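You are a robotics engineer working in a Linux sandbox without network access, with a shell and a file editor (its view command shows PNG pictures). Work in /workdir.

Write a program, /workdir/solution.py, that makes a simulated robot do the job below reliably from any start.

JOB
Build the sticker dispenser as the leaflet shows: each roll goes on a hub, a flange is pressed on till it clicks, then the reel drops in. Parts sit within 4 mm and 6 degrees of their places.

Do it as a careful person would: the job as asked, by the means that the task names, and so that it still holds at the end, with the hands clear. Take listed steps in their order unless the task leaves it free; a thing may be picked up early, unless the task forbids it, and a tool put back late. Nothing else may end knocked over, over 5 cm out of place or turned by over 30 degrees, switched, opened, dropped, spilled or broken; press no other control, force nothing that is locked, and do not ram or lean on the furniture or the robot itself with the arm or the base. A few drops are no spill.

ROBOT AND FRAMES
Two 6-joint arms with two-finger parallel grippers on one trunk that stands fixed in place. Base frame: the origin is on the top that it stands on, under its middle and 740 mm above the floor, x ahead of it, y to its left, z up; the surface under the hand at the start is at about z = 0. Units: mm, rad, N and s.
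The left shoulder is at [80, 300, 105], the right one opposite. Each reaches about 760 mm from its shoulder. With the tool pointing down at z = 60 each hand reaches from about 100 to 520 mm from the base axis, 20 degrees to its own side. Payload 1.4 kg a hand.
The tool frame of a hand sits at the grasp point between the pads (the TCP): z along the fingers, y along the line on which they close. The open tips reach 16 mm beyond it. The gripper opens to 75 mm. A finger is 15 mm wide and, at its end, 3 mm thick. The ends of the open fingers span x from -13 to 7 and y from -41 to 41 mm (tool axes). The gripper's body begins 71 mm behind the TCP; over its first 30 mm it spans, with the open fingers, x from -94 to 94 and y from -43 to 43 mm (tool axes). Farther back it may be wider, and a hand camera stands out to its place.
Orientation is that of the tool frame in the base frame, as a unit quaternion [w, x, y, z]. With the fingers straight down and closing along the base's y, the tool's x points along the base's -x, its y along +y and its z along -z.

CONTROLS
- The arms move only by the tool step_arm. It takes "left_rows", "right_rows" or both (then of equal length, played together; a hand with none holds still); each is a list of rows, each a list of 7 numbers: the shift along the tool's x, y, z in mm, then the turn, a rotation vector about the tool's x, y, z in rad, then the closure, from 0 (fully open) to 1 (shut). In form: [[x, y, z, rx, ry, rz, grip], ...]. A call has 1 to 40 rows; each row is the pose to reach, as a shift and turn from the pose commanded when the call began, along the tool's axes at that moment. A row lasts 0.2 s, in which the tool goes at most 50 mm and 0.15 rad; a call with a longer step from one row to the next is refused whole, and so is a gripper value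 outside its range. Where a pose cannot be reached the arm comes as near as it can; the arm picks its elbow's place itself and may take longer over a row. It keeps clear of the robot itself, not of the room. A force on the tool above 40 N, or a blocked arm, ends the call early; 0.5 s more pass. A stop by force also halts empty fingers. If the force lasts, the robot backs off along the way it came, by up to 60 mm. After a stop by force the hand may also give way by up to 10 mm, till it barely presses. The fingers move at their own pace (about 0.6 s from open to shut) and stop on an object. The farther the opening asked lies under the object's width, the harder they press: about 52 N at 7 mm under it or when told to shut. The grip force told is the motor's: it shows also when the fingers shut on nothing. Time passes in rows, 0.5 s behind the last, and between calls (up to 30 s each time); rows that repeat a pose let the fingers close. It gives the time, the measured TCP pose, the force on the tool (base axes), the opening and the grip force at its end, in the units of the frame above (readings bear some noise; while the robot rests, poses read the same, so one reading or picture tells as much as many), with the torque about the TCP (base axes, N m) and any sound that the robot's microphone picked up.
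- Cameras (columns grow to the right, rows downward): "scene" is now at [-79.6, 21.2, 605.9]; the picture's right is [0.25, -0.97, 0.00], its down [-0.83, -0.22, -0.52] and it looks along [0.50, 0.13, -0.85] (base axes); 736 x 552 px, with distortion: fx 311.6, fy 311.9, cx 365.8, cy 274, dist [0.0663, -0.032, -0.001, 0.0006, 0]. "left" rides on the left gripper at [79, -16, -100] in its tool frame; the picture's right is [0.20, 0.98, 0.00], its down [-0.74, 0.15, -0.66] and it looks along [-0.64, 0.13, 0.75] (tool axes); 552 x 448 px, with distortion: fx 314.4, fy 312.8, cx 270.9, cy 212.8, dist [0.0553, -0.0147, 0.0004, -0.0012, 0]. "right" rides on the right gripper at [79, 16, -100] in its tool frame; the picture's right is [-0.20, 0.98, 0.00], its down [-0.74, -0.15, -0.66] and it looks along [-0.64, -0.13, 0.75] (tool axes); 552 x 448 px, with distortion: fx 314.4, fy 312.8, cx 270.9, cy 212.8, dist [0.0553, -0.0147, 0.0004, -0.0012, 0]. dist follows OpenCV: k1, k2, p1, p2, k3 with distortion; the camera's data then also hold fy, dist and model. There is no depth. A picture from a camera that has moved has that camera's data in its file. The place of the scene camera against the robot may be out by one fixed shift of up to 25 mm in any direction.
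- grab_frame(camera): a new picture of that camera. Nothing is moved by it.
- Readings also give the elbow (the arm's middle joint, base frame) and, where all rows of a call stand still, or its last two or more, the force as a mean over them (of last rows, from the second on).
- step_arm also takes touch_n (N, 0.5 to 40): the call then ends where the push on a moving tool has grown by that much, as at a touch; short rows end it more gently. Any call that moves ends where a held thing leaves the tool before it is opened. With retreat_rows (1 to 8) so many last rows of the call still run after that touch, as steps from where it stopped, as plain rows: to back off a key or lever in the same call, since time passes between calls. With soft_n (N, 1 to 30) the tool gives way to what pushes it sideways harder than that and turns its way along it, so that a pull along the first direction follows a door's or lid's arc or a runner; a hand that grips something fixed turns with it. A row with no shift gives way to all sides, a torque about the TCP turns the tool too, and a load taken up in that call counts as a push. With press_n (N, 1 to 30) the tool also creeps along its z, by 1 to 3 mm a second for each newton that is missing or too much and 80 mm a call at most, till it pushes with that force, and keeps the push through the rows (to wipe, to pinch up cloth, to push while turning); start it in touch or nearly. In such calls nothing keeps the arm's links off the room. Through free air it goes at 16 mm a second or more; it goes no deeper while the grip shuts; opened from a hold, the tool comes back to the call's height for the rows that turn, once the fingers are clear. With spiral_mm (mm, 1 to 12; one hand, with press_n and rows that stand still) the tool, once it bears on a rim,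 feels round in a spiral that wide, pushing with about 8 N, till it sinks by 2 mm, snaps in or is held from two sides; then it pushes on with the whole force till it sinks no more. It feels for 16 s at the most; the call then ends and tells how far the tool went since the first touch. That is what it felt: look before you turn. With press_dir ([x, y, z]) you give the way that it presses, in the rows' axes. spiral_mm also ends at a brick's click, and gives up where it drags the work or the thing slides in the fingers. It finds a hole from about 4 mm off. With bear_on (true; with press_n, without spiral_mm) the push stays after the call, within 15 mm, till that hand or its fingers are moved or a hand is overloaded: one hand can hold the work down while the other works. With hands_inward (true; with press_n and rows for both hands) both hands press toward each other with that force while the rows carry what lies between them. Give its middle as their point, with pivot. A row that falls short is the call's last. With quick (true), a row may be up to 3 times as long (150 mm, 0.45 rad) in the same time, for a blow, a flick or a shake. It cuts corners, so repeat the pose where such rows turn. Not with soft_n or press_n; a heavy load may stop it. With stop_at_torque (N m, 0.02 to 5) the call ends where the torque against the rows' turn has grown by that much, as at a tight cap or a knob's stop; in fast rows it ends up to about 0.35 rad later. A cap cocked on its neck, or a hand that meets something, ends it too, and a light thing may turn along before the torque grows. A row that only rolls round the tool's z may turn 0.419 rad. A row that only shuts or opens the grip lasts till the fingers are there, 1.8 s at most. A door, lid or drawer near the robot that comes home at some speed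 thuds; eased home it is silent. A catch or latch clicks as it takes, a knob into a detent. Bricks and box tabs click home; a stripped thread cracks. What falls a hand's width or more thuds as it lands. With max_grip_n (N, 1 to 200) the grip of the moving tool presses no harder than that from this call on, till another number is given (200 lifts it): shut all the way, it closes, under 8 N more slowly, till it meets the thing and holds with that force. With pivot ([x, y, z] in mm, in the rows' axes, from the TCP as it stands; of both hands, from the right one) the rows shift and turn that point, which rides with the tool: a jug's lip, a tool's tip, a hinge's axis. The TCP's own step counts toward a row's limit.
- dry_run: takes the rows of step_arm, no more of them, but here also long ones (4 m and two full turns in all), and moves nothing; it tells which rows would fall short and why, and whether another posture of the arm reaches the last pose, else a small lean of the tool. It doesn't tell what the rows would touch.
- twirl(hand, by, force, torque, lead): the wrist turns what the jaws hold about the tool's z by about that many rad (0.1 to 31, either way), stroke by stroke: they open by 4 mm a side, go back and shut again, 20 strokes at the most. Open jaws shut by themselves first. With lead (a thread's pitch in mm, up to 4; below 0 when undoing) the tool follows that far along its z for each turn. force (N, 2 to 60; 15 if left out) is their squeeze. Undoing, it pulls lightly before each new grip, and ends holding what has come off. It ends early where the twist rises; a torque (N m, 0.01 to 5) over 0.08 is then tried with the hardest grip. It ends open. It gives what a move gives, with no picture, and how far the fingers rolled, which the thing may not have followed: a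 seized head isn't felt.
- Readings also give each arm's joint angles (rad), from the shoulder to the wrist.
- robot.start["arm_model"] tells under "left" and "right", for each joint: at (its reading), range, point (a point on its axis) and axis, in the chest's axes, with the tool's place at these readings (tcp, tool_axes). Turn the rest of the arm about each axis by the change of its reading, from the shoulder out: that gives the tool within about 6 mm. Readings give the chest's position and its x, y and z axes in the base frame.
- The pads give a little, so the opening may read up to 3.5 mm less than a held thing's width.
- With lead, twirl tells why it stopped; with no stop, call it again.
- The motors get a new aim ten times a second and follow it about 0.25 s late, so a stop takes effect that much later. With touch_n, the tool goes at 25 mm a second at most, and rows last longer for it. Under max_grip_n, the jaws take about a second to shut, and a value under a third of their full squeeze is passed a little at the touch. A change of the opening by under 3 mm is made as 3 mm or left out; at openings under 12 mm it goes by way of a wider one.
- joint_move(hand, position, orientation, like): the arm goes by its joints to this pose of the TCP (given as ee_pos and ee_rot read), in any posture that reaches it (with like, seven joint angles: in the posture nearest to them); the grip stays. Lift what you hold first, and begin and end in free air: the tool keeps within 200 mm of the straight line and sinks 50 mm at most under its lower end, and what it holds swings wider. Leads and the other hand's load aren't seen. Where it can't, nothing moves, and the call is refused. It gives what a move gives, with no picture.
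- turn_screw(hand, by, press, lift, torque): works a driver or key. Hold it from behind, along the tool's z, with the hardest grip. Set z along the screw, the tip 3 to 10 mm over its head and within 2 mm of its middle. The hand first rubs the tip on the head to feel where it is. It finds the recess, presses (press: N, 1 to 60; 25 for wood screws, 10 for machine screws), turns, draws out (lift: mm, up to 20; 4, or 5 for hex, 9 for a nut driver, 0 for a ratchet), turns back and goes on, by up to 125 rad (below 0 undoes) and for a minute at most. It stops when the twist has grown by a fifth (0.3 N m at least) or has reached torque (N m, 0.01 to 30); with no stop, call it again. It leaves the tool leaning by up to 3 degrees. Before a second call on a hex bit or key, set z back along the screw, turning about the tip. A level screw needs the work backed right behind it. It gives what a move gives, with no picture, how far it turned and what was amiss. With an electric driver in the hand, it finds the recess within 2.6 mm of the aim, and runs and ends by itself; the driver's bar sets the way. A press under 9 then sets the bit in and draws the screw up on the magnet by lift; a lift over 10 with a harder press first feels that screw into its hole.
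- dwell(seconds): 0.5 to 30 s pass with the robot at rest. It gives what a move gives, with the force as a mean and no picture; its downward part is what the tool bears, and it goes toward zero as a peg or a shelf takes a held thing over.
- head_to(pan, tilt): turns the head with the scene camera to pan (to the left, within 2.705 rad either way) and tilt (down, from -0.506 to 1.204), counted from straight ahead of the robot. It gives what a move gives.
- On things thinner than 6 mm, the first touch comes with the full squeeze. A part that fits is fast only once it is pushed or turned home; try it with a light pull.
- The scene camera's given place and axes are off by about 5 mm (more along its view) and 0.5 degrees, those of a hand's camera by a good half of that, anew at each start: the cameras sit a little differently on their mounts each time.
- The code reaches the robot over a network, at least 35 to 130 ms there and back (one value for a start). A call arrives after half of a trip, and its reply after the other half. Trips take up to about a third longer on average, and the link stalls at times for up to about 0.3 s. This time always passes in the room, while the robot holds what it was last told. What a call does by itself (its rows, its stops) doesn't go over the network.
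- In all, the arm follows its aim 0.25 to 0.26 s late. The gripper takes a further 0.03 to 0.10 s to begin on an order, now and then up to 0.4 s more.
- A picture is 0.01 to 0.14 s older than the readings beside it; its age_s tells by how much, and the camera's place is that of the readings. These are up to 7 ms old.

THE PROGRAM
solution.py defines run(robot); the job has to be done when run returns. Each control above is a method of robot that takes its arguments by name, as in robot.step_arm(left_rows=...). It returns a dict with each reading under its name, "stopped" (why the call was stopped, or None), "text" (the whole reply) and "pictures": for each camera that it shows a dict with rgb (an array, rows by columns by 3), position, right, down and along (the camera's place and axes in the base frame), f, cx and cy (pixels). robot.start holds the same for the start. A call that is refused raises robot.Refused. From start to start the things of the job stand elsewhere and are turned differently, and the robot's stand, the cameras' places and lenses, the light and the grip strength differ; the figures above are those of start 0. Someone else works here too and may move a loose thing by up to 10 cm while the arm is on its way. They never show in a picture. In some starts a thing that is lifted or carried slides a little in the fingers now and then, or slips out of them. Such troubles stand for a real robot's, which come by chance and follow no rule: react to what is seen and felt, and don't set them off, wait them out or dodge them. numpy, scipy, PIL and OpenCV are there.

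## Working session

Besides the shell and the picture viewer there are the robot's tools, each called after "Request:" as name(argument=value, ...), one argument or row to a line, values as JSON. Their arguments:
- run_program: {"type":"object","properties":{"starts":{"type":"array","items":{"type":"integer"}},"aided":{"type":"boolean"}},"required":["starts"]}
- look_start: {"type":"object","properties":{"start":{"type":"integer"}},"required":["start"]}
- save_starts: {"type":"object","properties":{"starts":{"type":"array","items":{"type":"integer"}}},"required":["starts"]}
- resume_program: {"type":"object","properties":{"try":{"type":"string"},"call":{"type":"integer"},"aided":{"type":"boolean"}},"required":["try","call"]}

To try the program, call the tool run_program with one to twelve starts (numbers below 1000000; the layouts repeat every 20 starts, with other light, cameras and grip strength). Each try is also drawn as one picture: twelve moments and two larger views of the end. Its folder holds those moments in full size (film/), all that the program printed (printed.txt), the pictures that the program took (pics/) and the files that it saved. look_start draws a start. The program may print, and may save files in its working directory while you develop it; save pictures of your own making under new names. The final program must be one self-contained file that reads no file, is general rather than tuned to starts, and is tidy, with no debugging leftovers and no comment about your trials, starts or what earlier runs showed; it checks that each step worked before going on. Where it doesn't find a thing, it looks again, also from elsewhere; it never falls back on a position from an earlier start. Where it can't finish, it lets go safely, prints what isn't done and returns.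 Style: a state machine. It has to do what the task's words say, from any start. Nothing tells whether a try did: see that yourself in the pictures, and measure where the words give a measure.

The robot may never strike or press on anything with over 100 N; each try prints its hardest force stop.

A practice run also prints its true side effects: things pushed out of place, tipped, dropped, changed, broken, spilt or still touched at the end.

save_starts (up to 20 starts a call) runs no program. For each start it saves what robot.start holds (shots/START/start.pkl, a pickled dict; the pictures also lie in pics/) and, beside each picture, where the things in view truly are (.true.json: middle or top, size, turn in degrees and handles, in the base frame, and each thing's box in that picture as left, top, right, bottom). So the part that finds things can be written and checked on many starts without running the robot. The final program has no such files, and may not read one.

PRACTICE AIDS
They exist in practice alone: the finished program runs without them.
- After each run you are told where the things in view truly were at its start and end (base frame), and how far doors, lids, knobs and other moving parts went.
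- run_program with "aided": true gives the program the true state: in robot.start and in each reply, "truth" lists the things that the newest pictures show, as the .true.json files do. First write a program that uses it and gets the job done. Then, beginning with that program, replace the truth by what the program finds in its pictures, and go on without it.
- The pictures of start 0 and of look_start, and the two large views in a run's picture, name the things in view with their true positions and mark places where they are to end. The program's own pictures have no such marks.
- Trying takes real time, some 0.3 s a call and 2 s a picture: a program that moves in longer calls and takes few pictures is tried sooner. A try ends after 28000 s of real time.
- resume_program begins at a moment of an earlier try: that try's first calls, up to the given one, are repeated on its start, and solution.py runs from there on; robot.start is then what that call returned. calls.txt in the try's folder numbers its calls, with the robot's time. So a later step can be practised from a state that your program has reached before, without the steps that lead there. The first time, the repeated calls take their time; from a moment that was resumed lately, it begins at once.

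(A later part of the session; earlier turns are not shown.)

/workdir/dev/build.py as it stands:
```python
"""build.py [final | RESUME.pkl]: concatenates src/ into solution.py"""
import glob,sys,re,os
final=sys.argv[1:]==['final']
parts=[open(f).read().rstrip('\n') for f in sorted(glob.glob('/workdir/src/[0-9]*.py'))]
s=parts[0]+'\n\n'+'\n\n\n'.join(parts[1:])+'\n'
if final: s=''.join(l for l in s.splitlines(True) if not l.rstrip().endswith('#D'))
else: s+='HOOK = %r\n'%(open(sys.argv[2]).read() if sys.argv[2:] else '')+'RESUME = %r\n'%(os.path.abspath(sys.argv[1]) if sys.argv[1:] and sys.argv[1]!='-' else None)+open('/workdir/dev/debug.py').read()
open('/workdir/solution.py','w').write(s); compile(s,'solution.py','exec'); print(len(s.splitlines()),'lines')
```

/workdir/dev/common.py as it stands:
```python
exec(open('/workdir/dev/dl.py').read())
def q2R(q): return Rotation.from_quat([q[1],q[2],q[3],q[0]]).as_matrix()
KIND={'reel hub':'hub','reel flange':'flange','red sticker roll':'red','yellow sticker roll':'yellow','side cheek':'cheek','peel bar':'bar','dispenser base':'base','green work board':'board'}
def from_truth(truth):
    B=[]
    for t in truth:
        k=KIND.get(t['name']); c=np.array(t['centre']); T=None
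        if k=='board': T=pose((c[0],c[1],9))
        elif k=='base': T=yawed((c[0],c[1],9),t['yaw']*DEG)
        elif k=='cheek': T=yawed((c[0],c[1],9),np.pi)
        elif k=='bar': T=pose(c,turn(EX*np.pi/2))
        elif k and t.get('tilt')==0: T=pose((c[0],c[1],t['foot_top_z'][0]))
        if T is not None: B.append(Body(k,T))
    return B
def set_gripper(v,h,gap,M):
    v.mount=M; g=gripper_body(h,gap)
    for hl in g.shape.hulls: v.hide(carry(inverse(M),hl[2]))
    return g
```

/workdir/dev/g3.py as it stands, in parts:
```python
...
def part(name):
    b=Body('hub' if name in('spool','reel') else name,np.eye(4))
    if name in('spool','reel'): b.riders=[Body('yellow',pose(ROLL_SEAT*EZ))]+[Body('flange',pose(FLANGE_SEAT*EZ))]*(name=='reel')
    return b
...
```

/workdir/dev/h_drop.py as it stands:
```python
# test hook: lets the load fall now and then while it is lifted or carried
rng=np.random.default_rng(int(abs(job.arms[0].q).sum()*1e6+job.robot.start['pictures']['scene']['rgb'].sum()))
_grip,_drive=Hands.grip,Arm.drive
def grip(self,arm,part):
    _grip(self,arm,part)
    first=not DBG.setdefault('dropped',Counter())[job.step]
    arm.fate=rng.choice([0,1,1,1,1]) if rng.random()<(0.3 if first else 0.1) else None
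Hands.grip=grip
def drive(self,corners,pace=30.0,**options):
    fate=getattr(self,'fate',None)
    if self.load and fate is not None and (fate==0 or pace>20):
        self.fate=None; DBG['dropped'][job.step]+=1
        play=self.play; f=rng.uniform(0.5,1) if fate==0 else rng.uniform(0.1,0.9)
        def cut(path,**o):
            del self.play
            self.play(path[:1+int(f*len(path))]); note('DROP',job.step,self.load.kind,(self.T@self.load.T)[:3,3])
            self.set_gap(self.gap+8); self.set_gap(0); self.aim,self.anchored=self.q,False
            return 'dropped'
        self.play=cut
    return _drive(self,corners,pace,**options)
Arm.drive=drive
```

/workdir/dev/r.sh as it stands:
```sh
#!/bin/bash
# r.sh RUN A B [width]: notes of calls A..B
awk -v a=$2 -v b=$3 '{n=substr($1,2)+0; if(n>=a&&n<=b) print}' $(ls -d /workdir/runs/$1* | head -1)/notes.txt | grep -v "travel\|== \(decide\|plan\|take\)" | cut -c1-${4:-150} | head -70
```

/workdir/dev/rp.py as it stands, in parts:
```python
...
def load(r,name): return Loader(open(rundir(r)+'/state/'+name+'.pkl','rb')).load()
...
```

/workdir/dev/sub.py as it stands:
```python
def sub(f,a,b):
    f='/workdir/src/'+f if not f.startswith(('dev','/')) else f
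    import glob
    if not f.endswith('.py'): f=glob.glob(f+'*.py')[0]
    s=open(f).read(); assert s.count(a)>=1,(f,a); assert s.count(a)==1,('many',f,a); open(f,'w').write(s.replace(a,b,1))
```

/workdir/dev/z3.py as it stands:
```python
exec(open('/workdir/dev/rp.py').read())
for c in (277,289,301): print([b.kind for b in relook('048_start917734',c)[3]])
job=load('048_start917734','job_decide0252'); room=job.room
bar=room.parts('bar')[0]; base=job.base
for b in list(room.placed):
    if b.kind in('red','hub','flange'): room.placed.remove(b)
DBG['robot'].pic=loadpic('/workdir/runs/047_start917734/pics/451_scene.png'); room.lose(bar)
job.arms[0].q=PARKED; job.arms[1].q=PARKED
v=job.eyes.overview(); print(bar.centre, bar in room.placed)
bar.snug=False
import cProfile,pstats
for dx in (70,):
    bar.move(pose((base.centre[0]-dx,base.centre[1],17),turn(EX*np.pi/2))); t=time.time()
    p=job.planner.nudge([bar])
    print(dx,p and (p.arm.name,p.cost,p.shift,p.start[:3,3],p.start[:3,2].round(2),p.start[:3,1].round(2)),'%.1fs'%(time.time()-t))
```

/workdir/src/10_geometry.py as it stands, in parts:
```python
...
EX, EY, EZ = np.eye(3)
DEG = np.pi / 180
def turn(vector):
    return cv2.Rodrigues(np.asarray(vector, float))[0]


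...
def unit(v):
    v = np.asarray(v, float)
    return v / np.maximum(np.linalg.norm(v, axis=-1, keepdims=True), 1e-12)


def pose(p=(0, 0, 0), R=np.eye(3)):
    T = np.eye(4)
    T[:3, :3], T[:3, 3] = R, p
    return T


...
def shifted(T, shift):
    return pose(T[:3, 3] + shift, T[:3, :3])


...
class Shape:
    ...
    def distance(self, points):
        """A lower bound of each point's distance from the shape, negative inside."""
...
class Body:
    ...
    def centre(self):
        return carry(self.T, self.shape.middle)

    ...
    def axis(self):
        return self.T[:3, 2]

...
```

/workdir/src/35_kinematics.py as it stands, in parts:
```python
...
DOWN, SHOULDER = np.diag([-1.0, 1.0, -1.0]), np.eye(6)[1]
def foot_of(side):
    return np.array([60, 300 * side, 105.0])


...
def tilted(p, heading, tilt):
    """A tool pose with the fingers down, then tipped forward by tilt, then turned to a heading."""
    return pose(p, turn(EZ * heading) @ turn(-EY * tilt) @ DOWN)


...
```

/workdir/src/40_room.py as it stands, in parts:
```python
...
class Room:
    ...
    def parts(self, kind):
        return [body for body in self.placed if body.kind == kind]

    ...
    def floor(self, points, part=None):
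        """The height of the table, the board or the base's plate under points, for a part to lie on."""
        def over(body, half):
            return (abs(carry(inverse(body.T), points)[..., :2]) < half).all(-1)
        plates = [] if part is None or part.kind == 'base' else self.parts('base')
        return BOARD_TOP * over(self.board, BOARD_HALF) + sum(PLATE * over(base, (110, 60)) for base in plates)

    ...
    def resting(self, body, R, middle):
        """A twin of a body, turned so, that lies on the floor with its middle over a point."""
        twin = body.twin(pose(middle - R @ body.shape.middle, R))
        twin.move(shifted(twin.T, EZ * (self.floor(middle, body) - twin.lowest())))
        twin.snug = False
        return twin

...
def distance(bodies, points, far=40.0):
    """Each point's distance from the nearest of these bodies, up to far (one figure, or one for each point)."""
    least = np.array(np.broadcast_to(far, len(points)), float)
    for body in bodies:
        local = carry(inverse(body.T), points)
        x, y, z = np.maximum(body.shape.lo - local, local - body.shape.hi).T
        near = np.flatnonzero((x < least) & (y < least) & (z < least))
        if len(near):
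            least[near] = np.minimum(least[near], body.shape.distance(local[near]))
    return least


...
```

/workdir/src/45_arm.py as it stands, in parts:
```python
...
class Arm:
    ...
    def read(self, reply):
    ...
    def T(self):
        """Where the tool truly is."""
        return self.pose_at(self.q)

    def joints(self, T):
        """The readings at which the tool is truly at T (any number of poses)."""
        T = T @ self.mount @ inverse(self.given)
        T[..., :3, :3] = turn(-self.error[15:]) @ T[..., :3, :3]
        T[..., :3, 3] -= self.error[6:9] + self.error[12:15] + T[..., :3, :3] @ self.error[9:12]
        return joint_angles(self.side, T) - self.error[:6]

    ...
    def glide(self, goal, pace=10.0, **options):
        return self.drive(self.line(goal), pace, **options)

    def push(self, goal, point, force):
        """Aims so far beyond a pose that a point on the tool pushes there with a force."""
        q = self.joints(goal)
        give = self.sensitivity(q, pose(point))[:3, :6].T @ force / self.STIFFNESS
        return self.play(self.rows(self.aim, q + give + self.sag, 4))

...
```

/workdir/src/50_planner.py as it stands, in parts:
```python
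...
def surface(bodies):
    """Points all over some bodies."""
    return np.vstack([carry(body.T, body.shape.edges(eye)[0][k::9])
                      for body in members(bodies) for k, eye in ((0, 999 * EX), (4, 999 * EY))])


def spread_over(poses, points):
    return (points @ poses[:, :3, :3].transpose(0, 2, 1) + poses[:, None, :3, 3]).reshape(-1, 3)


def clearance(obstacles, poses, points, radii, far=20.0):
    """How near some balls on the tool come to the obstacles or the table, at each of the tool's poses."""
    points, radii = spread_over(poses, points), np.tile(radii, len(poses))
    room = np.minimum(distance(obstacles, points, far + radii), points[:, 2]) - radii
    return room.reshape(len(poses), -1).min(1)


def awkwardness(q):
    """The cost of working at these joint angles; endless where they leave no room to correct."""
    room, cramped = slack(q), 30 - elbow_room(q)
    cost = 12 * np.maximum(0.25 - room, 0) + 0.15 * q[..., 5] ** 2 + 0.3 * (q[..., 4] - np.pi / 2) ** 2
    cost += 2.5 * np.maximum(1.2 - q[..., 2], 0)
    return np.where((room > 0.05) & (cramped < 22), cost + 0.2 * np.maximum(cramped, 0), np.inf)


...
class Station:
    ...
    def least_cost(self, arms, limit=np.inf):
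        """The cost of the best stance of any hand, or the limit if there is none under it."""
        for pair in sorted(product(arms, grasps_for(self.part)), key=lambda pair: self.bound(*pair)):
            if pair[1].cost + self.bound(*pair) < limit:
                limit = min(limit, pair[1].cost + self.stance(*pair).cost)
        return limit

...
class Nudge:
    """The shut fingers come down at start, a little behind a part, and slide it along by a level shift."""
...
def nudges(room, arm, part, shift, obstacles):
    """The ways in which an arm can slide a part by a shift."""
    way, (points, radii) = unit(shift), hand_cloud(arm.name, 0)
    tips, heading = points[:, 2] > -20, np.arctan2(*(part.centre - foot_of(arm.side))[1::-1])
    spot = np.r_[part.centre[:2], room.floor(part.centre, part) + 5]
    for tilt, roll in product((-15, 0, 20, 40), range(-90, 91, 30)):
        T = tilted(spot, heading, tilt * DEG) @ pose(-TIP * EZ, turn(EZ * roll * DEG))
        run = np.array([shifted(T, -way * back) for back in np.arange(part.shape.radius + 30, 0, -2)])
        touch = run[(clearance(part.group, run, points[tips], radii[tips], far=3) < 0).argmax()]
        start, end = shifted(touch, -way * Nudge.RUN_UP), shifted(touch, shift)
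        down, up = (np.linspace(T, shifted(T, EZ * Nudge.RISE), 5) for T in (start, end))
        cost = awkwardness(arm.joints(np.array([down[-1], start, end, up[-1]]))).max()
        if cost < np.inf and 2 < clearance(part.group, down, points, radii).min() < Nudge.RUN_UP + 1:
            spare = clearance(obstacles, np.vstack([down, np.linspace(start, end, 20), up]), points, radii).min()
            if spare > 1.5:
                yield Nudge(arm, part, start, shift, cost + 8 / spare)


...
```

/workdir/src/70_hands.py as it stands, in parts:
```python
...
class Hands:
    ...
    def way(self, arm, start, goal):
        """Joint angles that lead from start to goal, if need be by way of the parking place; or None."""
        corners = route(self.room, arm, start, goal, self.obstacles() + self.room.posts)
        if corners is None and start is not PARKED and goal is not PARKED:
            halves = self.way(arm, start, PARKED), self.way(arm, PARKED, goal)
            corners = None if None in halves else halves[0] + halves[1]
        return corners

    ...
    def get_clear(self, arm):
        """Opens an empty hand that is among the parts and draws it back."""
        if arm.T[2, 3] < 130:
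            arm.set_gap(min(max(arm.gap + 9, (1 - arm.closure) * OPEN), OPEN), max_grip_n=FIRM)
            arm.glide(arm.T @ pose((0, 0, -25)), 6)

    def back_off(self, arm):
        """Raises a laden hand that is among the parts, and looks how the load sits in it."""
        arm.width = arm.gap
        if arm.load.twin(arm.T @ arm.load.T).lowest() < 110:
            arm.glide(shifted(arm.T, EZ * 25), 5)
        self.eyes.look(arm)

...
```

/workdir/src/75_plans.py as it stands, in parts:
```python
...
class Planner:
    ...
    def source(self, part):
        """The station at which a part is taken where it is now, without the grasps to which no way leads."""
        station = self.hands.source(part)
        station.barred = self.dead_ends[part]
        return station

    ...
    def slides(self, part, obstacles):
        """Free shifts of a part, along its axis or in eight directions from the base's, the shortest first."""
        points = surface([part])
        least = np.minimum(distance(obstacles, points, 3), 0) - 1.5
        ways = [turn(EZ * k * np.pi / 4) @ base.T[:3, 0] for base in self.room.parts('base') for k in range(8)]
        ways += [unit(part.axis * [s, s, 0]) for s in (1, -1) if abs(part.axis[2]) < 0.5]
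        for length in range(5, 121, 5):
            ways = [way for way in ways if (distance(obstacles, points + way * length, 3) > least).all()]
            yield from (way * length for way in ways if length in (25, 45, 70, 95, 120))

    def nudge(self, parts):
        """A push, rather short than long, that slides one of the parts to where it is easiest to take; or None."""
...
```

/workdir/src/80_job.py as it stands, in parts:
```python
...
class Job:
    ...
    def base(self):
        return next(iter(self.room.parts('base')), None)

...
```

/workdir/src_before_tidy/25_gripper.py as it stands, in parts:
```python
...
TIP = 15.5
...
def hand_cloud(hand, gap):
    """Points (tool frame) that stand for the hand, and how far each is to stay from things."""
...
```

View /workdir/pics/a.png

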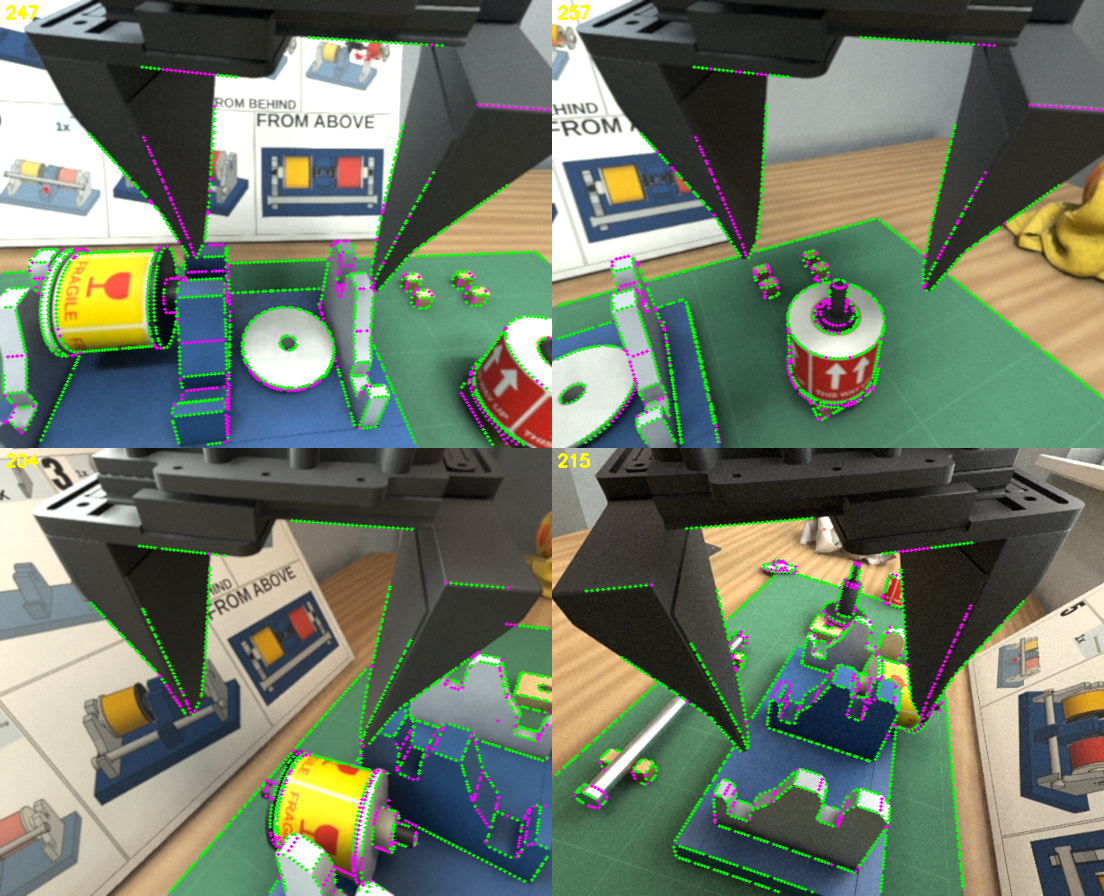

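```bash
cd /workdir && cat > dev/z7.py <<'E'
exec(open('/workdir/dev/rp.py').read())
for run,name in (('052_start300004','job_nudge0248'),('052_start300011','job_nudge0205')):
    job=load(run,name); room=job.room; P=job.planner; part=job.parts[0]
    obstacles=job.hands.obstacles(part)+room.posts
    print(part.centre,part.axis.round(2),part.snug,P.source(part).least_cost(job.arms,15),job.base.centre); t=time.time()
    for shift in P.slides(part,obstacles):
        options=[n for arm in job.arms for n in nudges(room,arm,part,shift,obstacles)]
        there=room.resting(part,part.T[:3,:3],part.centre+shift)
        print(shift[:2].round(),len(options),options and round(min(o.cost for o in options),1),round(job.hands.source(part,there.T).least_cost(job.arms,20),1))
    print(time.time()-t)
    n=P.nudge([part]); print(n and n.shift)
E
python3 dev/z7.py; cat src/20_parts.py | sed -n 1,65p
```

```text
[394.6 188.1  34.4] [ 0. -0. -1.] False 15 [391.8 237.6  51.3]
[25. -0.] 1 4.7 20
[-25.   0.] 0 [] 20
[45. -0.] 0 [] 20
[-45.   0.] 0 [] 20
[70. -0.] 0 [] 20
[-70.   0.] 0 [] 20
[95. -0.] 0 [] 20
[-95.   0.] 0 [] 4.7
[120.  -0.] 0 [] 20
[-120.    0.] 0 [] 4.1
4.330722808837891
None
[419.1  67.3  49.7] [-1.  -0.1  0.1] False 15 [371.2  25.6  51.4]
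0.007687568664550781
None
# ---------------------------------------------------------------- the parts

BOARD_TOP, BOARD_HALF = 9.0, np.array([140.0, 340.0])
BLOCKS, BLOCK_TOP = [(-20, -185), (-20, 185)], 12.0
STANDS = [(85, -200), (85, 200)]
BAR_REST = (-100.5, 0, 14)
PROFILE = [(-45, 0), (-45, 46), (-39.5, 46), (-36.6, 41), (-36.6, 27.5), (-23.4, 27.5), (-23.4, 41), (-13.2, 55),
           (-4, 79), (8.5, 79), (12.4, 71), (12.4, 53.6), (23.6, 53.6), (23.6, 71), (27.5, 79), (39, 79),
           (45, 73), (45, 0)]
SLOT, SLOT_FLOOR, PLATE = 87.0, 6.0, 20.0
ROLL_SEAT, FLANGE_SEAT, HUB_LENGTH = 22.0, 66.0, 88.0


def board_shape():
    shape = Shape().box((-140, 140), (-340, 340), (-BOARD_TOP, -0.5), GREEN)
    for (x, y), (u, v) in zip(BLOCKS, STANDS):
        shape.box((x - 20, x + 20), (y - 20, y + 20), (0, BLOCK_TOP), WOOD).ring(5.5, BLOCK_TOP, x, y)
        for a, b in product((-1, 1), (-25, 25)):
            shape.box((u + a * 5.8, u + a * 14.6), (v + b - 6, v + b + 6), (0, 13.2), WOOD)
    for a, y in product((-1, 1), (-70, 70)):
        shape.box((-100.1 + a * 7.2, -100.1 + a * 15.8), (y - 4.9, y + 4.9), (0, 13.8), WOOD)
        shape.box((-100.1, -100.1 + a * 7.2), (y - 4.9, y + 4.9), (0, 8), WOOD, False)
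    return shape.done()


def base_shape():
    """Along x from slot to slot, with the reels' notches towards +y."""
    shape = Shape().plate([(y, z + SLOT_FLOOR if z else PLATE) for y, z in PROFILE], 11.9, BLUE)
    shape.lines += Shape().box((-110, 110), (-60, 60), (2, PLATE), BLUE).lines
    for s in (-1, 1):
        rim = [(s * (SLOT + a * 6.55), b * 45.5, PLATE) for a, b in ((-1, -1), (1, -1), (1, 1), (-1, 1))]
        shape.lines += zip(rim, rim[1:] + rim[:1])
        shape.box((s * (SLOT + 6.5), s * 110), (-60, 60), (0, PLATE), BLUE, False)
        shape.box((-110, 110), (s * 45.5, s * 60), (0, PLATE), BLUE, False)
    shape.box((6.5 - SLOT, SLOT - 6.5), (-60, 60), (0, PLATE), BLUE, False)
    return shape.box((-110, 110), (-60, 60), (0, SLOT_FLOOR), BLUE, False).done()


def hub_shape():
    shape = Shape().drum(4.8, 0, 10, BLACK).drum(9.9, 10, 19, BLACK).drum(28.9, 19, ROLL_SEAT, BLACK)
    shape.drum(11.85, ROLL_SEAT, 63, BLACK).drum(9.5, 63, FLANGE_SEAT, BLACK, rims=False).ring(9.5, FLANGE_SEAT)
    shape.drum(4.85, FLANGE_SEAT, HUB_LENGTH - 1.6, BLACK, rims=False)
    return shape.drum(3.3, HUB_LENGTH - 3, HUB_LENGTH, BLACK, rims=False).ring(3.3, HUB_LENGTH).done()


def leaflet_shape():
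    """A sheet that leans back from its foot, which runs along y."""
    corners = [(x + t, y, z) for x, z in ((0, 4), (150, 261)) for y in (-210, 210) for t in (0, 3)]
    shape = Shape().hull(corners, WHITE)
    rim = [corners[k] for k in (0, 2, 6, 4)]
    shape.lines += zip(rim, rim[1:] + rim[:1])
    return shape.done(4.0)


def roll_shape(colour):
    return Shape().drum(27.2, 0, 42, colour, WHITE).ring(12.7, 0).ring(12.7, 42).done()


SHAPES = {
    'board': board_shape(), 'base': base_shape(), 'cheek': Shape().plate(PROFILE, 4.85, WHITE).done(),
    'hub': hub_shape(), 'yellow': roll_shape(YELLOW), 'red': roll_shape(RED),
    'flange': Shape().drum(29.1, 0, 3, WHITE).drum(10, 3, 12, WHITE).ring(5.15, 0).ring(5.15, 12).done(),
    'bar': Shape().drum(5.5, -95, 95, STEEL, rims=False).drum(8, -100, -95, STEEL).drum(8, 95, 100, STEEL).done(),
    'leaflet': leaflet_shape(),
}
```

```bash
cd /workdir && cat > dev/z11.py <<'E'
exec(open('/workdir/dev/rp.py').read())
job=load('052_start300004','job_nudge0248'); room=job.room; P=job.planner; part=job.parts[0]
obstacles=job.hands.obstacles(part)+room.posts; shift=np.array([-95.,0,0])
for arm in job.arms:
    way, (points, radii) = unit(shift), hand_cloud(arm.name, 0)
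    tips, heading = points[:, 2] > -20, np.arctan2(*(part.centre - foot_of(arm.side))[1::-1])
    spot = np.r_[part.centre[:2], room.floor(part.centre, part) + 5]
    for tilt, roll in product((-15, 0, 20), range(-90, 91, 30)):
        T = tilted(spot, heading, tilt * DEG) @ pose(-TIP * EZ, turn(EZ * roll * DEG))
        run = np.array([shifted(T, -way * back) for back in np.arange(part.shape.radius + 30, 0, -2)])
        touch = run[(clearance(part.group, run, points[tips], radii[tips], far=3) < 0).argmax()]
        start, end = shifted(touch, -way * Nudge.RUN_UP), shifted(touch, shift)
        down, up = (np.linspace(T, shifted(T, EZ * Nudge.RISE), 5) for T in (start, end))
        cost = awkwardness(arm.joints(np.array([down[-1], start, end, up[-1]]))).max()
        sp=[(round(clearance([o], np.vstack([down, np.linspace(start, end, 20), up]), points, radii).min(),1),o.kind) for o in obstacles]
        if cost<np.inf and min(sp)[0]>-5: print(arm.name,tilt,roll,round(np.degrees(heading)),round(cost,1),round(clearance(part.group, down, points, radii).min(),1),min(sp))
E
python3 dev/z11.py
```

```text
left 0 -30 -19 0.3 0.1 (np.float64(-3.3), 'base')
left 0 0 -19 0.4 0.1 (np.float64(-3.2), 'base')
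left 20 0 -19 0.0 5.9 (np.float64(-4.3), 'base')
```

```bash
cd /workdir && python3 - <<'E'
exec(open('/workdir/dev/sub.py').read())
sub('50','''    tips, heading = points[:, 2] > -20, np.arctan2(*(part.centre - foot_of(arm.side))[1::-1])
    spot = np.r_[part.centre[:2], room.floor(part.centre, part) + 5]
    for tilt, roll in product((-15, 0, 20, 40), range(-90, 91, 30)):
        T = tilted(spot, heading, tilt * DEG) @ pose(-TIP * EZ, turn(EZ * roll * DEG))
        run = np.array([shifted(T, -way * back) for back in np.arange(part.shape.radius + 30, 0, -2)])
        touch = run[(clearance(part.group, run, points[tips], radii[tips], far=3) < 0).argmax()]
''','''    tips, spot = points[:, 2] > -20, np.r_[part.centre[:2], room.floor(part.centre, part) + 5]
    for tilt, heading in product((-15, 0, 20, 40), range(0, 360, 45)):
        T = tilted(spot, np.arctan2(way[1], way[0]) + heading * DEG, tilt * DEG) @ pose(-TIP * EZ)
        if awkwardness(arm.joints(T)) == np.inf:
            continue
        run = np.array([shifted(T, -way * back) for back in np.arange(part.shape.radius + 30, 0, -1.5)])
        touch = run[(clearance(part.group, run, points[tips], radii[tips], far=3) < 1).argmax()]
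''')
sub('50',"< Nudge.RUN_UP + 1:","< Nudge.RUN_UP + 2:")
sub('75','''        """Free shifts of a part, along its axis or in eight directions from the base's, the shortest first."""
        points = surface([part])
        least = np.minimum(distance(obstacles, points, 3), 0) - 1.5
''','''        """Shifts of a part, along its axis or in eight directions from the base's, at which it only grazes things."""
        points = surface([part]) + 4 * EZ
        least = np.minimum(distance(obstacles, points, 3), 0) - 3
''')
E
python3 dev/z7.py; python3 dev/z3.py | tail -1
```

```text
[394.6 188.1  34.4] [ 0. -0. -1.] False 15 [391.8 237.6  51.3]
[25. -0.] 2 2.4 20
[-25.   0.] 0 [] 20
[45. -0.] 1 4.8 20
[-45.   0.] 0 [] 20
[70. -0.] 0 [] 20
[-70.   0.] 0 [] 20
[95. -0.] 0 [] 20
[-95.   0.] 0 [] 4.7
[120.  -0.] 0 [] 20
[-120.    0.] 0 [] 4.1
4.092556476593018
None
[419.1  67.3  49.7] [-1.  -0.1  0.1] False 15 [371.2  25.6  51.4]
[25.  0.] 2 5.2 4.4
[18. 18.] 0 [] 2.8
[25.  4.] 0 [] 4.3
[45.  0.] 0 [] 0.9
[32. 32.] 0 [] 1.1
[44.  7.] 0 [] 0.8
[70.  0.] 0 [] 1.5
[49. 50.] 0 [] 0.6
[69. 11.] 0 [] 2.0
[95.  0.] 0 [] 20
[67. 67.] 0 [] 1.1
[94. 14.] 0 [] 20
[120.   0.] 0 [] 20
[85. 85.] 0 [] 3.6
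[119.  18.] 0 [] 20
4.88342809677124
[25.  0.  0.]
70 ('left', np.float64(3.4864993959475763), array([   0., -120.,    0.]), array([281.2, 242.9,  29. ]), array([ 0.2,  0.2, -1. ]), array([ 0.7, -0.7,  0. ])) 23.0s
```

```bash
cd /workdir && cat > dev/z11.py <<'E'
exec(open('/workdir/dev/rp.py').read())
for run,name,shift in (('052_start300004','job_nudge0248',[-95.,0,0]),('052_start300011','job_nudge0205',[45.,0,0])):
  job=load(run,name); room=job.room; P=job.planner; part=job.parts[0]; shift=np.array(shift)
  obstacles=job.hands.obstacles(part)+room.posts
  for arm in job.arms:
    way, (points, radii) = unit(shift), hand_cloud(arm.name, 0)
    tips, spot = points[:, 2] > -20, np.r_[part.centre[:2], room.floor(part.centre, part) + 5]
    for tilt, heading in product((-15, 0, 20, 40), range(0, 360, 45)):
        T = tilted(spot, np.arctan2(way[1], way[0]) + heading * DEG, tilt * DEG) @ pose(-TIP * EZ)
        if awkwardness(arm.joints(T)) == np.inf: continue
        run_ = np.array([shifted(T, -way * back) for back in np.arange(part.shape.radius + 30, 0, -1.5)])
        touch = run_[(clearance(part.group, run_, points[tips], radii[tips], far=3) < 1).argmax()]
        start, end = shifted(touch, -way * Nudge.RUN_UP), shifted(touch, shift)
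        down, up = (np.linspace(T, shifted(T, EZ * Nudge.RISE), 5) for T in (start, end))
        cost = awkwardness(arm.joints(np.array([down[-1], start, end, up[-1]]))).max()
        poses=np.vstack([down, np.linspace(start, end, 20), up])
        sp=[(round(clearance([o], poses, points, radii).min(),1),o.kind,k) for k,o in enumerate(obstacles)]
        pts=spread_over(poses,points); d=distance([obstacles[min(sp)[2]]],pts)-np.tile(radii,len(poses))
        if cost<np.inf and min(sp)[0]>-5: print(arm.name,tilt,heading,round(cost,1),round(clearance(part.group, down, points, radii).min(),1),*min(sp)[:2],pts[d.argmin()],points[d.argmin()%len(points)])
E
python3 dev/z11.py
```

```text
left 0 180 1.0 6.5 -3.3 base [479.6 188.1 229.5] [ -44.    0. -180.]
left 20 180 0.0 6.4 -4.0 base [413.1 188.1 232.8] [ -44.    0. -180.]
left 20 225 0.3 5.8 -3.3 cheek [420.6 170.  232.8] [ -44.    0. -180.]
left 0 0 0.8 2.2 -3.0 base [385.5  67.3 229.5] [ -44.    0. -180.]
left 20 0 0.1 6.7 -4.5 cheek [329.5  67.3 232.8] [ -44.    0. -180.]
left 20 225 2.0 3.4 -4.3 cheek [380.5  85.3 232.8] [ -44.    0. -180.]
left 20 270 0.2 7.0 -0.2 base [362.5  92.8 232.8] [ -44.    0. -180.]
left 40 0 0.2 7.8 -4.8 base [270.5  67.3 212. ] [ -44.    0. -180.]
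right 40 0 0.2 7.8 -4.8 base [270.5  67.3 212. ] [ -44.    0. -180.]
```

```bash
cd /workdir && sed -i 's/d=distance(\[obstacles\[min(sp)\[2\]\]\],pts)/d=distance([obstacles[min(sp)[2]]],pts,200)/' dev/z11.py && python3 dev/z11.py; sed -n '/^def clearance/,/^def awk/p' src/50_planner.py | head -8; grep -n "TIP" src/25_gripper.py | head -3
```

```text
left 0 180 1.0 6.5 -3.3 base [452.8 188.1 229.5] [ -44.    0. -180.]
left 20 180 0.0 6.4 -4.0 base [413.1 188.1 262.8] [ -44.    0. -180.]
left 20 225 0.3 5.8 -3.3 cheek [415.2 170.  232.8] [ -44.    0. -180.]
left 0 0 0.8 2.2 -3.0 base [396.4  67.3 229.5] [ -44.    0. -180.]
left 20 0 0.1 6.7 -4.5 cheek [370.7 109.3 112.7] [  2.  42. -69.]
left 20 225 2.0 3.4 -4.3 cheek [394.2  85.3 232.8] [ -44.    0. -180.]
left 20 270 0.2 7.0 -0.2 base [414.5  70.6 191.7] [ -44.    0. -115.]
left 40 0 0.2 7.8 -4.8 base [364.3  67.3 192.3] [ -44.    0. -115.]
right 40 0 0.2 7.8 -4.8 base [364.3  67.3 192.3] [ -44.    0. -115.]
def clearance(obstacles, poses, points, radii, far=20.0):
    """How near some balls on the tool come to the obstacles or the table, at each of the tool's poses."""
    points, radii = spread_over(poses, points), np.tile(radii, len(poses))
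    room = np.minimum(distance(obstacles, points, far + radii), points[:, 2]) - radii
    return room.reshape(len(poses), -1).min(1)


def awkwardness(q):
5:TIP = 15.5
15:        tip, nail, knuckle, root = at((5.3, 0, TIP), (5.3, 2.75, TIP), (5.5, 7.55, -11.8), (5.7, 20.7, -43.5))
16:        pad, heel, corner, back = at((5.4, 0, 1.7), (5.7, 2.8, -45), (-5.7, 0, TIP), (-18.15, 0, 1.7))
```

```bash
cd /workdir && sed -n '/    def distance/,/^    def [a-ce-z]/p' src/10_geometry.py | head -30; sed -n '/    def done/,/^    def [a-ce-z]/p' src/10_geometry.py | head -24
```

```text
    def distance(self, points):
        """A lower bound of each point's distance from the shape, negative inside."""
        d = np.full(len(points), np.inf)
        if self.hulls:
            d = (np.tensordot(self.planes[..., :3], points, (2, 1)) + self.planes[..., 3:]).max(1).min(0)
        out = np.hypot(points[:, 0], points[:, 1])
        for r, z0, z1, *_ in self.drums:
            a, b = out - r, np.maximum(z0 - points[:, 2], points[:, 2] - z1)
            d = np.minimum(d, np.where((a > 0) & (b > 0), np.hypot(a, b), np.maximum(a, b)))
        return d

    def lowest(self, up):
    def done(self, step=2.0):
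        points, tangents = [], []
        for a, b in np.array(self.lines, float):
            length = np.linalg.norm(b - a)
            count = max(1, int((length - 1.5) / step))
            points.append(a + np.outer((np.arange(count) + 1) / (count + 1), b - a))
            tangents.append(np.tile((b - a) / length, (count, 1)))
        for x, y, z, r in self.rings:
            a = np.linspace(0, 2 * np.pi, max(16, int(2 * np.pi * r / step)), endpoint=False)
            points.append(np.c_[x + r * np.cos(a), y + r * np.sin(a), z + 0 * a])
            tangents.append(np.c_[-np.sin(a), np.cos(a), 0 * a])
        self.points, self.tangents = np.vstack(points or [[EX]]), np.vstack(tangents or [[EY]])
        self.step = step
        faces = max([len(h[0]) for h in self.hulls], default=0)
        self.planes = np.array([np.pad(h[0], ((0, faces - len(h[0])), (0, 0)), 'edge') for h in self.hulls])
        self.colours = np.array([h[1] for h in self.hulls], int)
        corners = [h[2] for h in self.hulls] + [[(-d[0], -d[0], d[1]), (d[0], d[0], d[2])] for d in self.drums]
        self.lo, self.hi = np.vstack(corners).min(0), np.vstack(corners).max(0)
        self.middle, self.radius = (self.lo + self.hi) / 2, np.linalg.norm(self.hi - self.lo) / 2
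        return self

    def edges(self, eye, longest=np.inf):
```

```bash
cd /workdir && python3 - <<'E'
exec(open('/workdir/dev/sub.py').read())
sub('40','''        x, y, z = np.maximum(body.shape.lo - local, local - body.shape.hi).T
        near = np.flatnonzero((x < least) & (y < least) & (z < least))
        if len(near):
            least[near] = np.minimum(least[near], body.shape.distance(local[near]))
''','''        x, y, z = np.maximum(body.shape.lo - local, local - body.shape.hi).T
        outside = np.maximum(np.maximum(x, y), z)
        near = np.flatnonzero(outside < least)
        if len(near):
            least[near] = np.minimum(least[near], np.maximum(body.shape.distance(local[near]), outside[near]))
''')
E
python3 dev/z7.py | grep -v "\[\]"; python3 dev/build.py runs/052_start300004/state/job_decide0222.pkl 2>&1; ls runs/052_start300004/state | grep job | tail -32 | head -12 | tr '\n' ' '
```

```text
[394.6 188.1  34.4] [ 0. -0. -1.] False 15 [391.8 237.6  51.3]
[25. -0.] 6 1.5 20
[-25.   0.] 2 2.4 20
[45. -0.] 3 1.5 20
[-45.   0.] 2 2.4 20
[70. -0.] 3 2.1 20
[-70.   0.] 2 2.5 20
[95. -0.] 1 3.4 9.2
[-95.   0.] 2 2.5 4.7
[-120.    0.] 2 2.5 4.1
4.224657297134399
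[-95.    0.1  -0.1]
[419.1  67.3  49.7] [-1.  -0.1  0.1] False 15 [371.2  25.6  51.4]
[25.  0.] 6 1.6 4.4
[45.  0.] 3 2.3 0.9
[70.  0.] 2 3.8 1.5
[95.  0.] 1 4.5 20
[120.   0.] 1 5.1 20
5.421065330505371
[45.  0.  0.]
2832 lines
job_recover0090.pkl job_recover0139.pkl job_recover0186.pkl job_recover0248.pkl job_recover0258.pkl job_recover0268.pkl job_recover0278.pkl job_recover0288.pkl job_release0052.pkl job_release0074.pkl job_release0119.pkl job_release0171.pkl 
```

```bash
cd /workdir && python3 dev/build.py runs/052_start300004/state/job_nudge0248.pkl
```

```text
2832 lines
```

Request:
resume_program(
  try="052_start300004",
  call=248,
  aided=true,
)

```text
start 300004: the program ran to its end; ended at 732 s after 161 calls; force stops 0; side effects: none; picture: runs/053_start300004/film.png
truly, at the start (base frame, mm): dispenser base middle [375.0, 230.0, 52.0], turned -90.0 degrees; side cheek middle [440.0, 430.0, 49.0], turned 180.0 degrees; reel hub middle [335.0, 415.0, 55.0], turned 90.0 degrees; yellow sticker roll middle [330.0, -92.0, 30.0], turned -140.0 degrees; side cheek middle [440.0, 30.0, 49.0], turned 180.0 degrees; reel hub middle [335.0, 45.0, 55.0], turned 90.0 degrees; peel bar middle [254.0, 230.0, 23.0], turned -90.0 degrees; reel flange middle [129.0, 463.0, 6.0], turned -167.0 degrees; reel flange middle [208.0, -41.0, 13.0], turned -117.0 degrees; yellow t-shirt middle [329.0, -328.0, 32.0], its own corners (two of the hem, then the upper outer ends) [[325.0, -249.0, 1.0], [333.0, -321.0, 1.0], [231.0, -377.0, 1.0], [406.0, -273.0, 1.0]], the middle of its top edge [307.0, -412.0, 5.0], 20% lying open; green work board middle [355.0, 230.0, 12.0], turned -90.0 degrees; sticker dispenser leaflet middle [631.0, 241.0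, 133.0], turned -91.0 degrees
truly, at the end (base frame, mm): dispenser base middle [375.0, 230.0, 52.0], turned -90.0 degrees; side cheek middle [375.0, 143.0, 55.0], turned -90.0 degrees; reel hub middle [393.0, 277.0, 74.0], turned 0.0 degrees; yellow sticker roll middle [393.0, 277.0, 73.0], turned 180.0 degrees; side cheek middle [375.0, 317.0, 55.0], turned -90.0 degrees; reel hub middle [393.0, 183.0, 74.0], turned -180.0 degrees; red sticker roll middle [393.0, 184.0, 73.0], turned -180.0 degrees; peel bar middle [345.0, 229.0, 49.0], turned -90.0 degrees; reel flange middle [393.0, 305.0, 74.0], turned 0.0 degrees; reel flange middle [393.0, 155.0, 74.0], turned -180.0 degrees; duster middle [282.0, 795.0, 20.0], its own corners [[341.0, 818.0, 1.0], [401.0, 763.0, 24.0], [206.0, 748.0, 1.0], [282.0, 895.0, 1.0]], 23% lying open; yellow t-shirt middle [329.0, -328.0, 32.0], its own corners (two of the hem, then the upper outer ends) [[325.0, -249.0, 1.0], [333.0, -321.0, 1.0], [231.0, -377.0, 1.0], [406.0, -273.0, 1.0]], the middle of its top edge [307.0, -412.0, 5.0], 20% lying open
The dispenser is built.
calls 409 t 732.3 real 412/991
```

```bash
cd /workdir && python3 dev/build.py runs/052_start300011/state/job_nudge0205.pkl
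```

```text
2832 lines
```

Request:
resume_program(
  try="052_start300011",
  call=205,
  aided=true,
)

```text
start 300011: the program ran to its end; ended at 649 s after 183 calls; force stops 0; side effects: none; picture: runs/054_start300011/film.png
truly, at the start (base frame, mm): dispenser base middle [375.0, 30.0, 52.0], turned -90.0 degrees; side cheek middle [440.0, 230.0, 49.0], turned 180.0 degrees; reel hub middle [349.0, 245.0, 53.0], turned 107.0 degrees; yellow sticker roll middle [400.0, -322.0, 27.0], turned -172.0 degrees; side cheek middle [440.0, -170.0, 49.0], turned 180.0 degrees; reel hub middle [335.0, -155.0, 55.0], turned 90.0 degrees; red sticker roll middle [419.0, 383.0, 27.0], turned -116.0 degrees; peel bar middle [254.0, 30.0, 23.0], turned -90.0 degrees; reel flange middle [209.0, 374.0, 13.0], turned -145.0 degrees; reel flange middle [240.0, -175.0, 15.0], turned 66.0 degrees; yellow t-shirt middle [329.0, -528.0, 32.0], its own corners (two of the hem, then the upper outer ends) [[325.0, -449.0, 1.0], [333.0, -521.0, 1.0], [231.0, -577.0, 1.0], [406.0, -473.0, 1.0]], the middle of its top edge [307.0, -612.0, 5.0], 20% lying open; green work board middle [355.0, 30.0, 12.0], turned -90.0 degrees; sticker dispenser leaflet middle [623.0, 50.0, 133.0], turned -92.0 degrees; duster middle [282.0, 595.0, 20.0], its own corners [[341.0, 618.0, 1.0], [401.0, 563.0, 24.0], [206.0, 548.0, 1.0], [282.0, 695.0, 1.0]], 23% lying open
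truly, at the end (base frame, mm): dispenser base middle [375.0, 30.0, 52.0], turned -90.0 degrees; side cheek middle [375.0, 117.0, 55.0], turned -90.0 degrees; reel hub middle [394.0, -18.0, 74.0], turned 0.0 degrees; yellow sticker roll middle [392.0, 77.0, 73.0], turned 180.0 degrees; side cheek middle [375.0, -57.0, 55.0], turned -90.0 degrees; reel hub middle [393.0, 77.0, 74.0], turned 0.0 degrees; red sticker roll middle [394.0, -17.0, 73.0], turned 1.0 degrees; peel bar middle [345.0, 31.0, 49.0], turned -90.0 degrees; reel flange middle [394.0, -46.0, 74.0], turned 0.0 degrees; reel flange middle [393.0, 105.0, 74.0], turned 0.0 degrees; duster middle [282.0, 595.0, 20.0], its own corners [[341.0, 618.0, 1.0], [401.0, 563.0, 24.0], [206.0, 548.0, 1.0], [282.0, 695.0, 1.0]], 23% lying open; yellow t-shirt middle [329.0, -528.0, 32.0], its own corners (two of the hem, then the upper outer ends) [[325.0, -449.0, 1.0], [333.0, -521.0, 1.0], [231.0, -577.0, 1.0], [406.0, -473.0, 1.0]], the middle of its top edge [307.0, -612.0, 5.0], 20% lying open
The dispenser is built.
calls 388 t 648.8 real 336/736
```

```bash
cd /workdir && for r in 052_start300003 052_start300010; do grep -nE "TROUBLE (no way|there is|the .* hand)" runs/$r/notes.txt | cut -c1-100; done; n=$(grep "TROUBLE there is" runs/052_start300010/notes.txt | head -1 | awk '{print substr($1,2)+0}'); dev/r.sh 052_start300010 $((n-22)) $((n+14)) 150 | grep -v "look\|overview"; n=$(grep "TROUBLE the right hand" runs/052_start300003/notes.txt | head -1 | awk '{print substr($1,2)+0}'); dev/r.sh 052_start300003 $((n-12)) $((n+8)) 150 | grep -v "overview"
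```

```text
523:[405 894s] TROUBLE no way is found
542:[415 916s] TROUBLE no way is found
672:[526 1122s] TROUBLE the right hand does not get to its place
140:[112 210s] TROUBLE there is no free way for the left arm
144:[115 219s] TROUBLE there is no free way for the left arm
148:[118 227s] TROUBLE there is no free way for the left arm
[90 182s] gap 7.5 8.4 59.2
[92 185s] == bring (185/290)
[94 190s] bring [-0.   0.1 -0.2] [-0.1 -0.2  0.1]
[96 192s] == insert (195/302)
[97 192s] align [ 0.4  0.6 -1. ] -> [ 0.5  0.6 -0.8] [-0.1 -0.2  0.1]
[99 194s] entered 0 0.72 of 0.0 [ 1.  -1.5  1.5] spot [-0.1  0.4  0. ] off [-0.7  0.1  0. ]
[99 194s] == release (200/308)
[102 198s] == verify (205/315)
[102 198s] left cheek True False [147.5 115.5] [207.9 115.5] true [ -59.5 -139.8    4.5] err [ 2.3 -0.3 -0.2]
[103 198s] PLAN cheek 2 | cheek [390.2 157.4  13.5] left lean 52 cost 15.91 to [261.8  -1.   14.9] base
[105 202s] take miss 36.0 [-3.  -1.8 -0.4] [-0.1  0.7 -0.3]
[107 204s] take miss 22 [-0.4  0.1  1.8] [-0.1 -0.1  0.1]
[109 207s] at grasp [-0.1 -0.4  0.3]
[110 208s] gap 20.5 21 59.0
[112 210s] == bring (223/338)
[112 210s] TROUBLE there is no free way for the left arm
[112 210s] == recover (223/343)
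[115 219s] == bring (234/353)
[115 219s] TROUBLE there is no free way for the left arm
[115 219s] == recover (234/357)
[118 227s] == bring (244/368)
[118 227s] TROUBLE there is no free way for the left arm
[118 227s] == recover (244/373)
[121 235s] == set_aside (253/383)
[121 235s] == bring (253/383)
[124 246s] bring [ 0. -0. -0.] [ 0.1  0.1 -0. ]
[126 248s] == insert (268/399)
[518 1103s] at grasp [-0.1  0.5  1.8]
[519 1105s] gap 53.5 54 23.4
[521 1107s]   look 212 r [ 1.  -1.5 -1.6] [-0.2  0.2 -0. ] hb hub[ 3.  -0.5 -2. ]
[521 1107s] == bring (1144/1566)
[523 1117s]   look 213 r [-1.   1.1 -2.2] [-0.2  0.   0.4] hbB hub[ 0.8  1.  -0.1]
[523 1117s] bring [0.2 0.7 0.8] [-0.4 -0.1  0.5]
[525 1120s]   look 214 r [-0.3  0.7  0.1] [-0.  -0.   0.1] hb hub[-0.9 -0.   0.2]
[525 1120s] == insert (1166/1590)
[526 1122s] TROUBLE the right hand does not get to its place
[526 1122s] == recover (1171/1595)
[529 1128s]   look 215 r [ 0.6  0.  -0.6] [-0.   0.   0.1] hb
[529 1128s] == bring (1185/1610)
[531 1130s]   look 216 r [ 1.2 -0.5 -1.5] [-0.1  0.1  0. ] hbB
[531 1130s] bring [-0.2  0.1  0. ] [-0.  -0.  -0.1]
[533 1133s]   look 217 r [ 1.  -0.5  0.4] [-0.1 -0.1 -0. ] hbB hub[ 0.9 -0.9 -0.8]
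[533 1133s] == insert (1196/1622)
```

```bash
cd /workdir && python3 - <<'E'
exec(open('/workdir/dev/sub.py').read())
sub('70','''            arm.glide(arm.T @ pose((0, 0, -25)), 6)
''','''            arm.retreat(arm.T @ pose((0, 0, -25)))
''')
sub('70','''            arm.glide(shifted(arm.T, EZ * 25), 5)
''','''            arm.retreat(shifted(arm.T, EZ * 25))
''')
sub('45','''    def push(self, goal, point, force):''','''    def retreat(self, goal):
        """Goes to a pose near by or, if that is out of reach, rises by the shoulder."""
        try:
            self.glide(goal, 6)
        except Trouble:
            self.drive([self.q - SHOULDER * 0.1], 6)

    def push(self, goal, point, force):''')
E
python3 dev/build.py - dev/h_drop.py
```

```text
2839 lines
```

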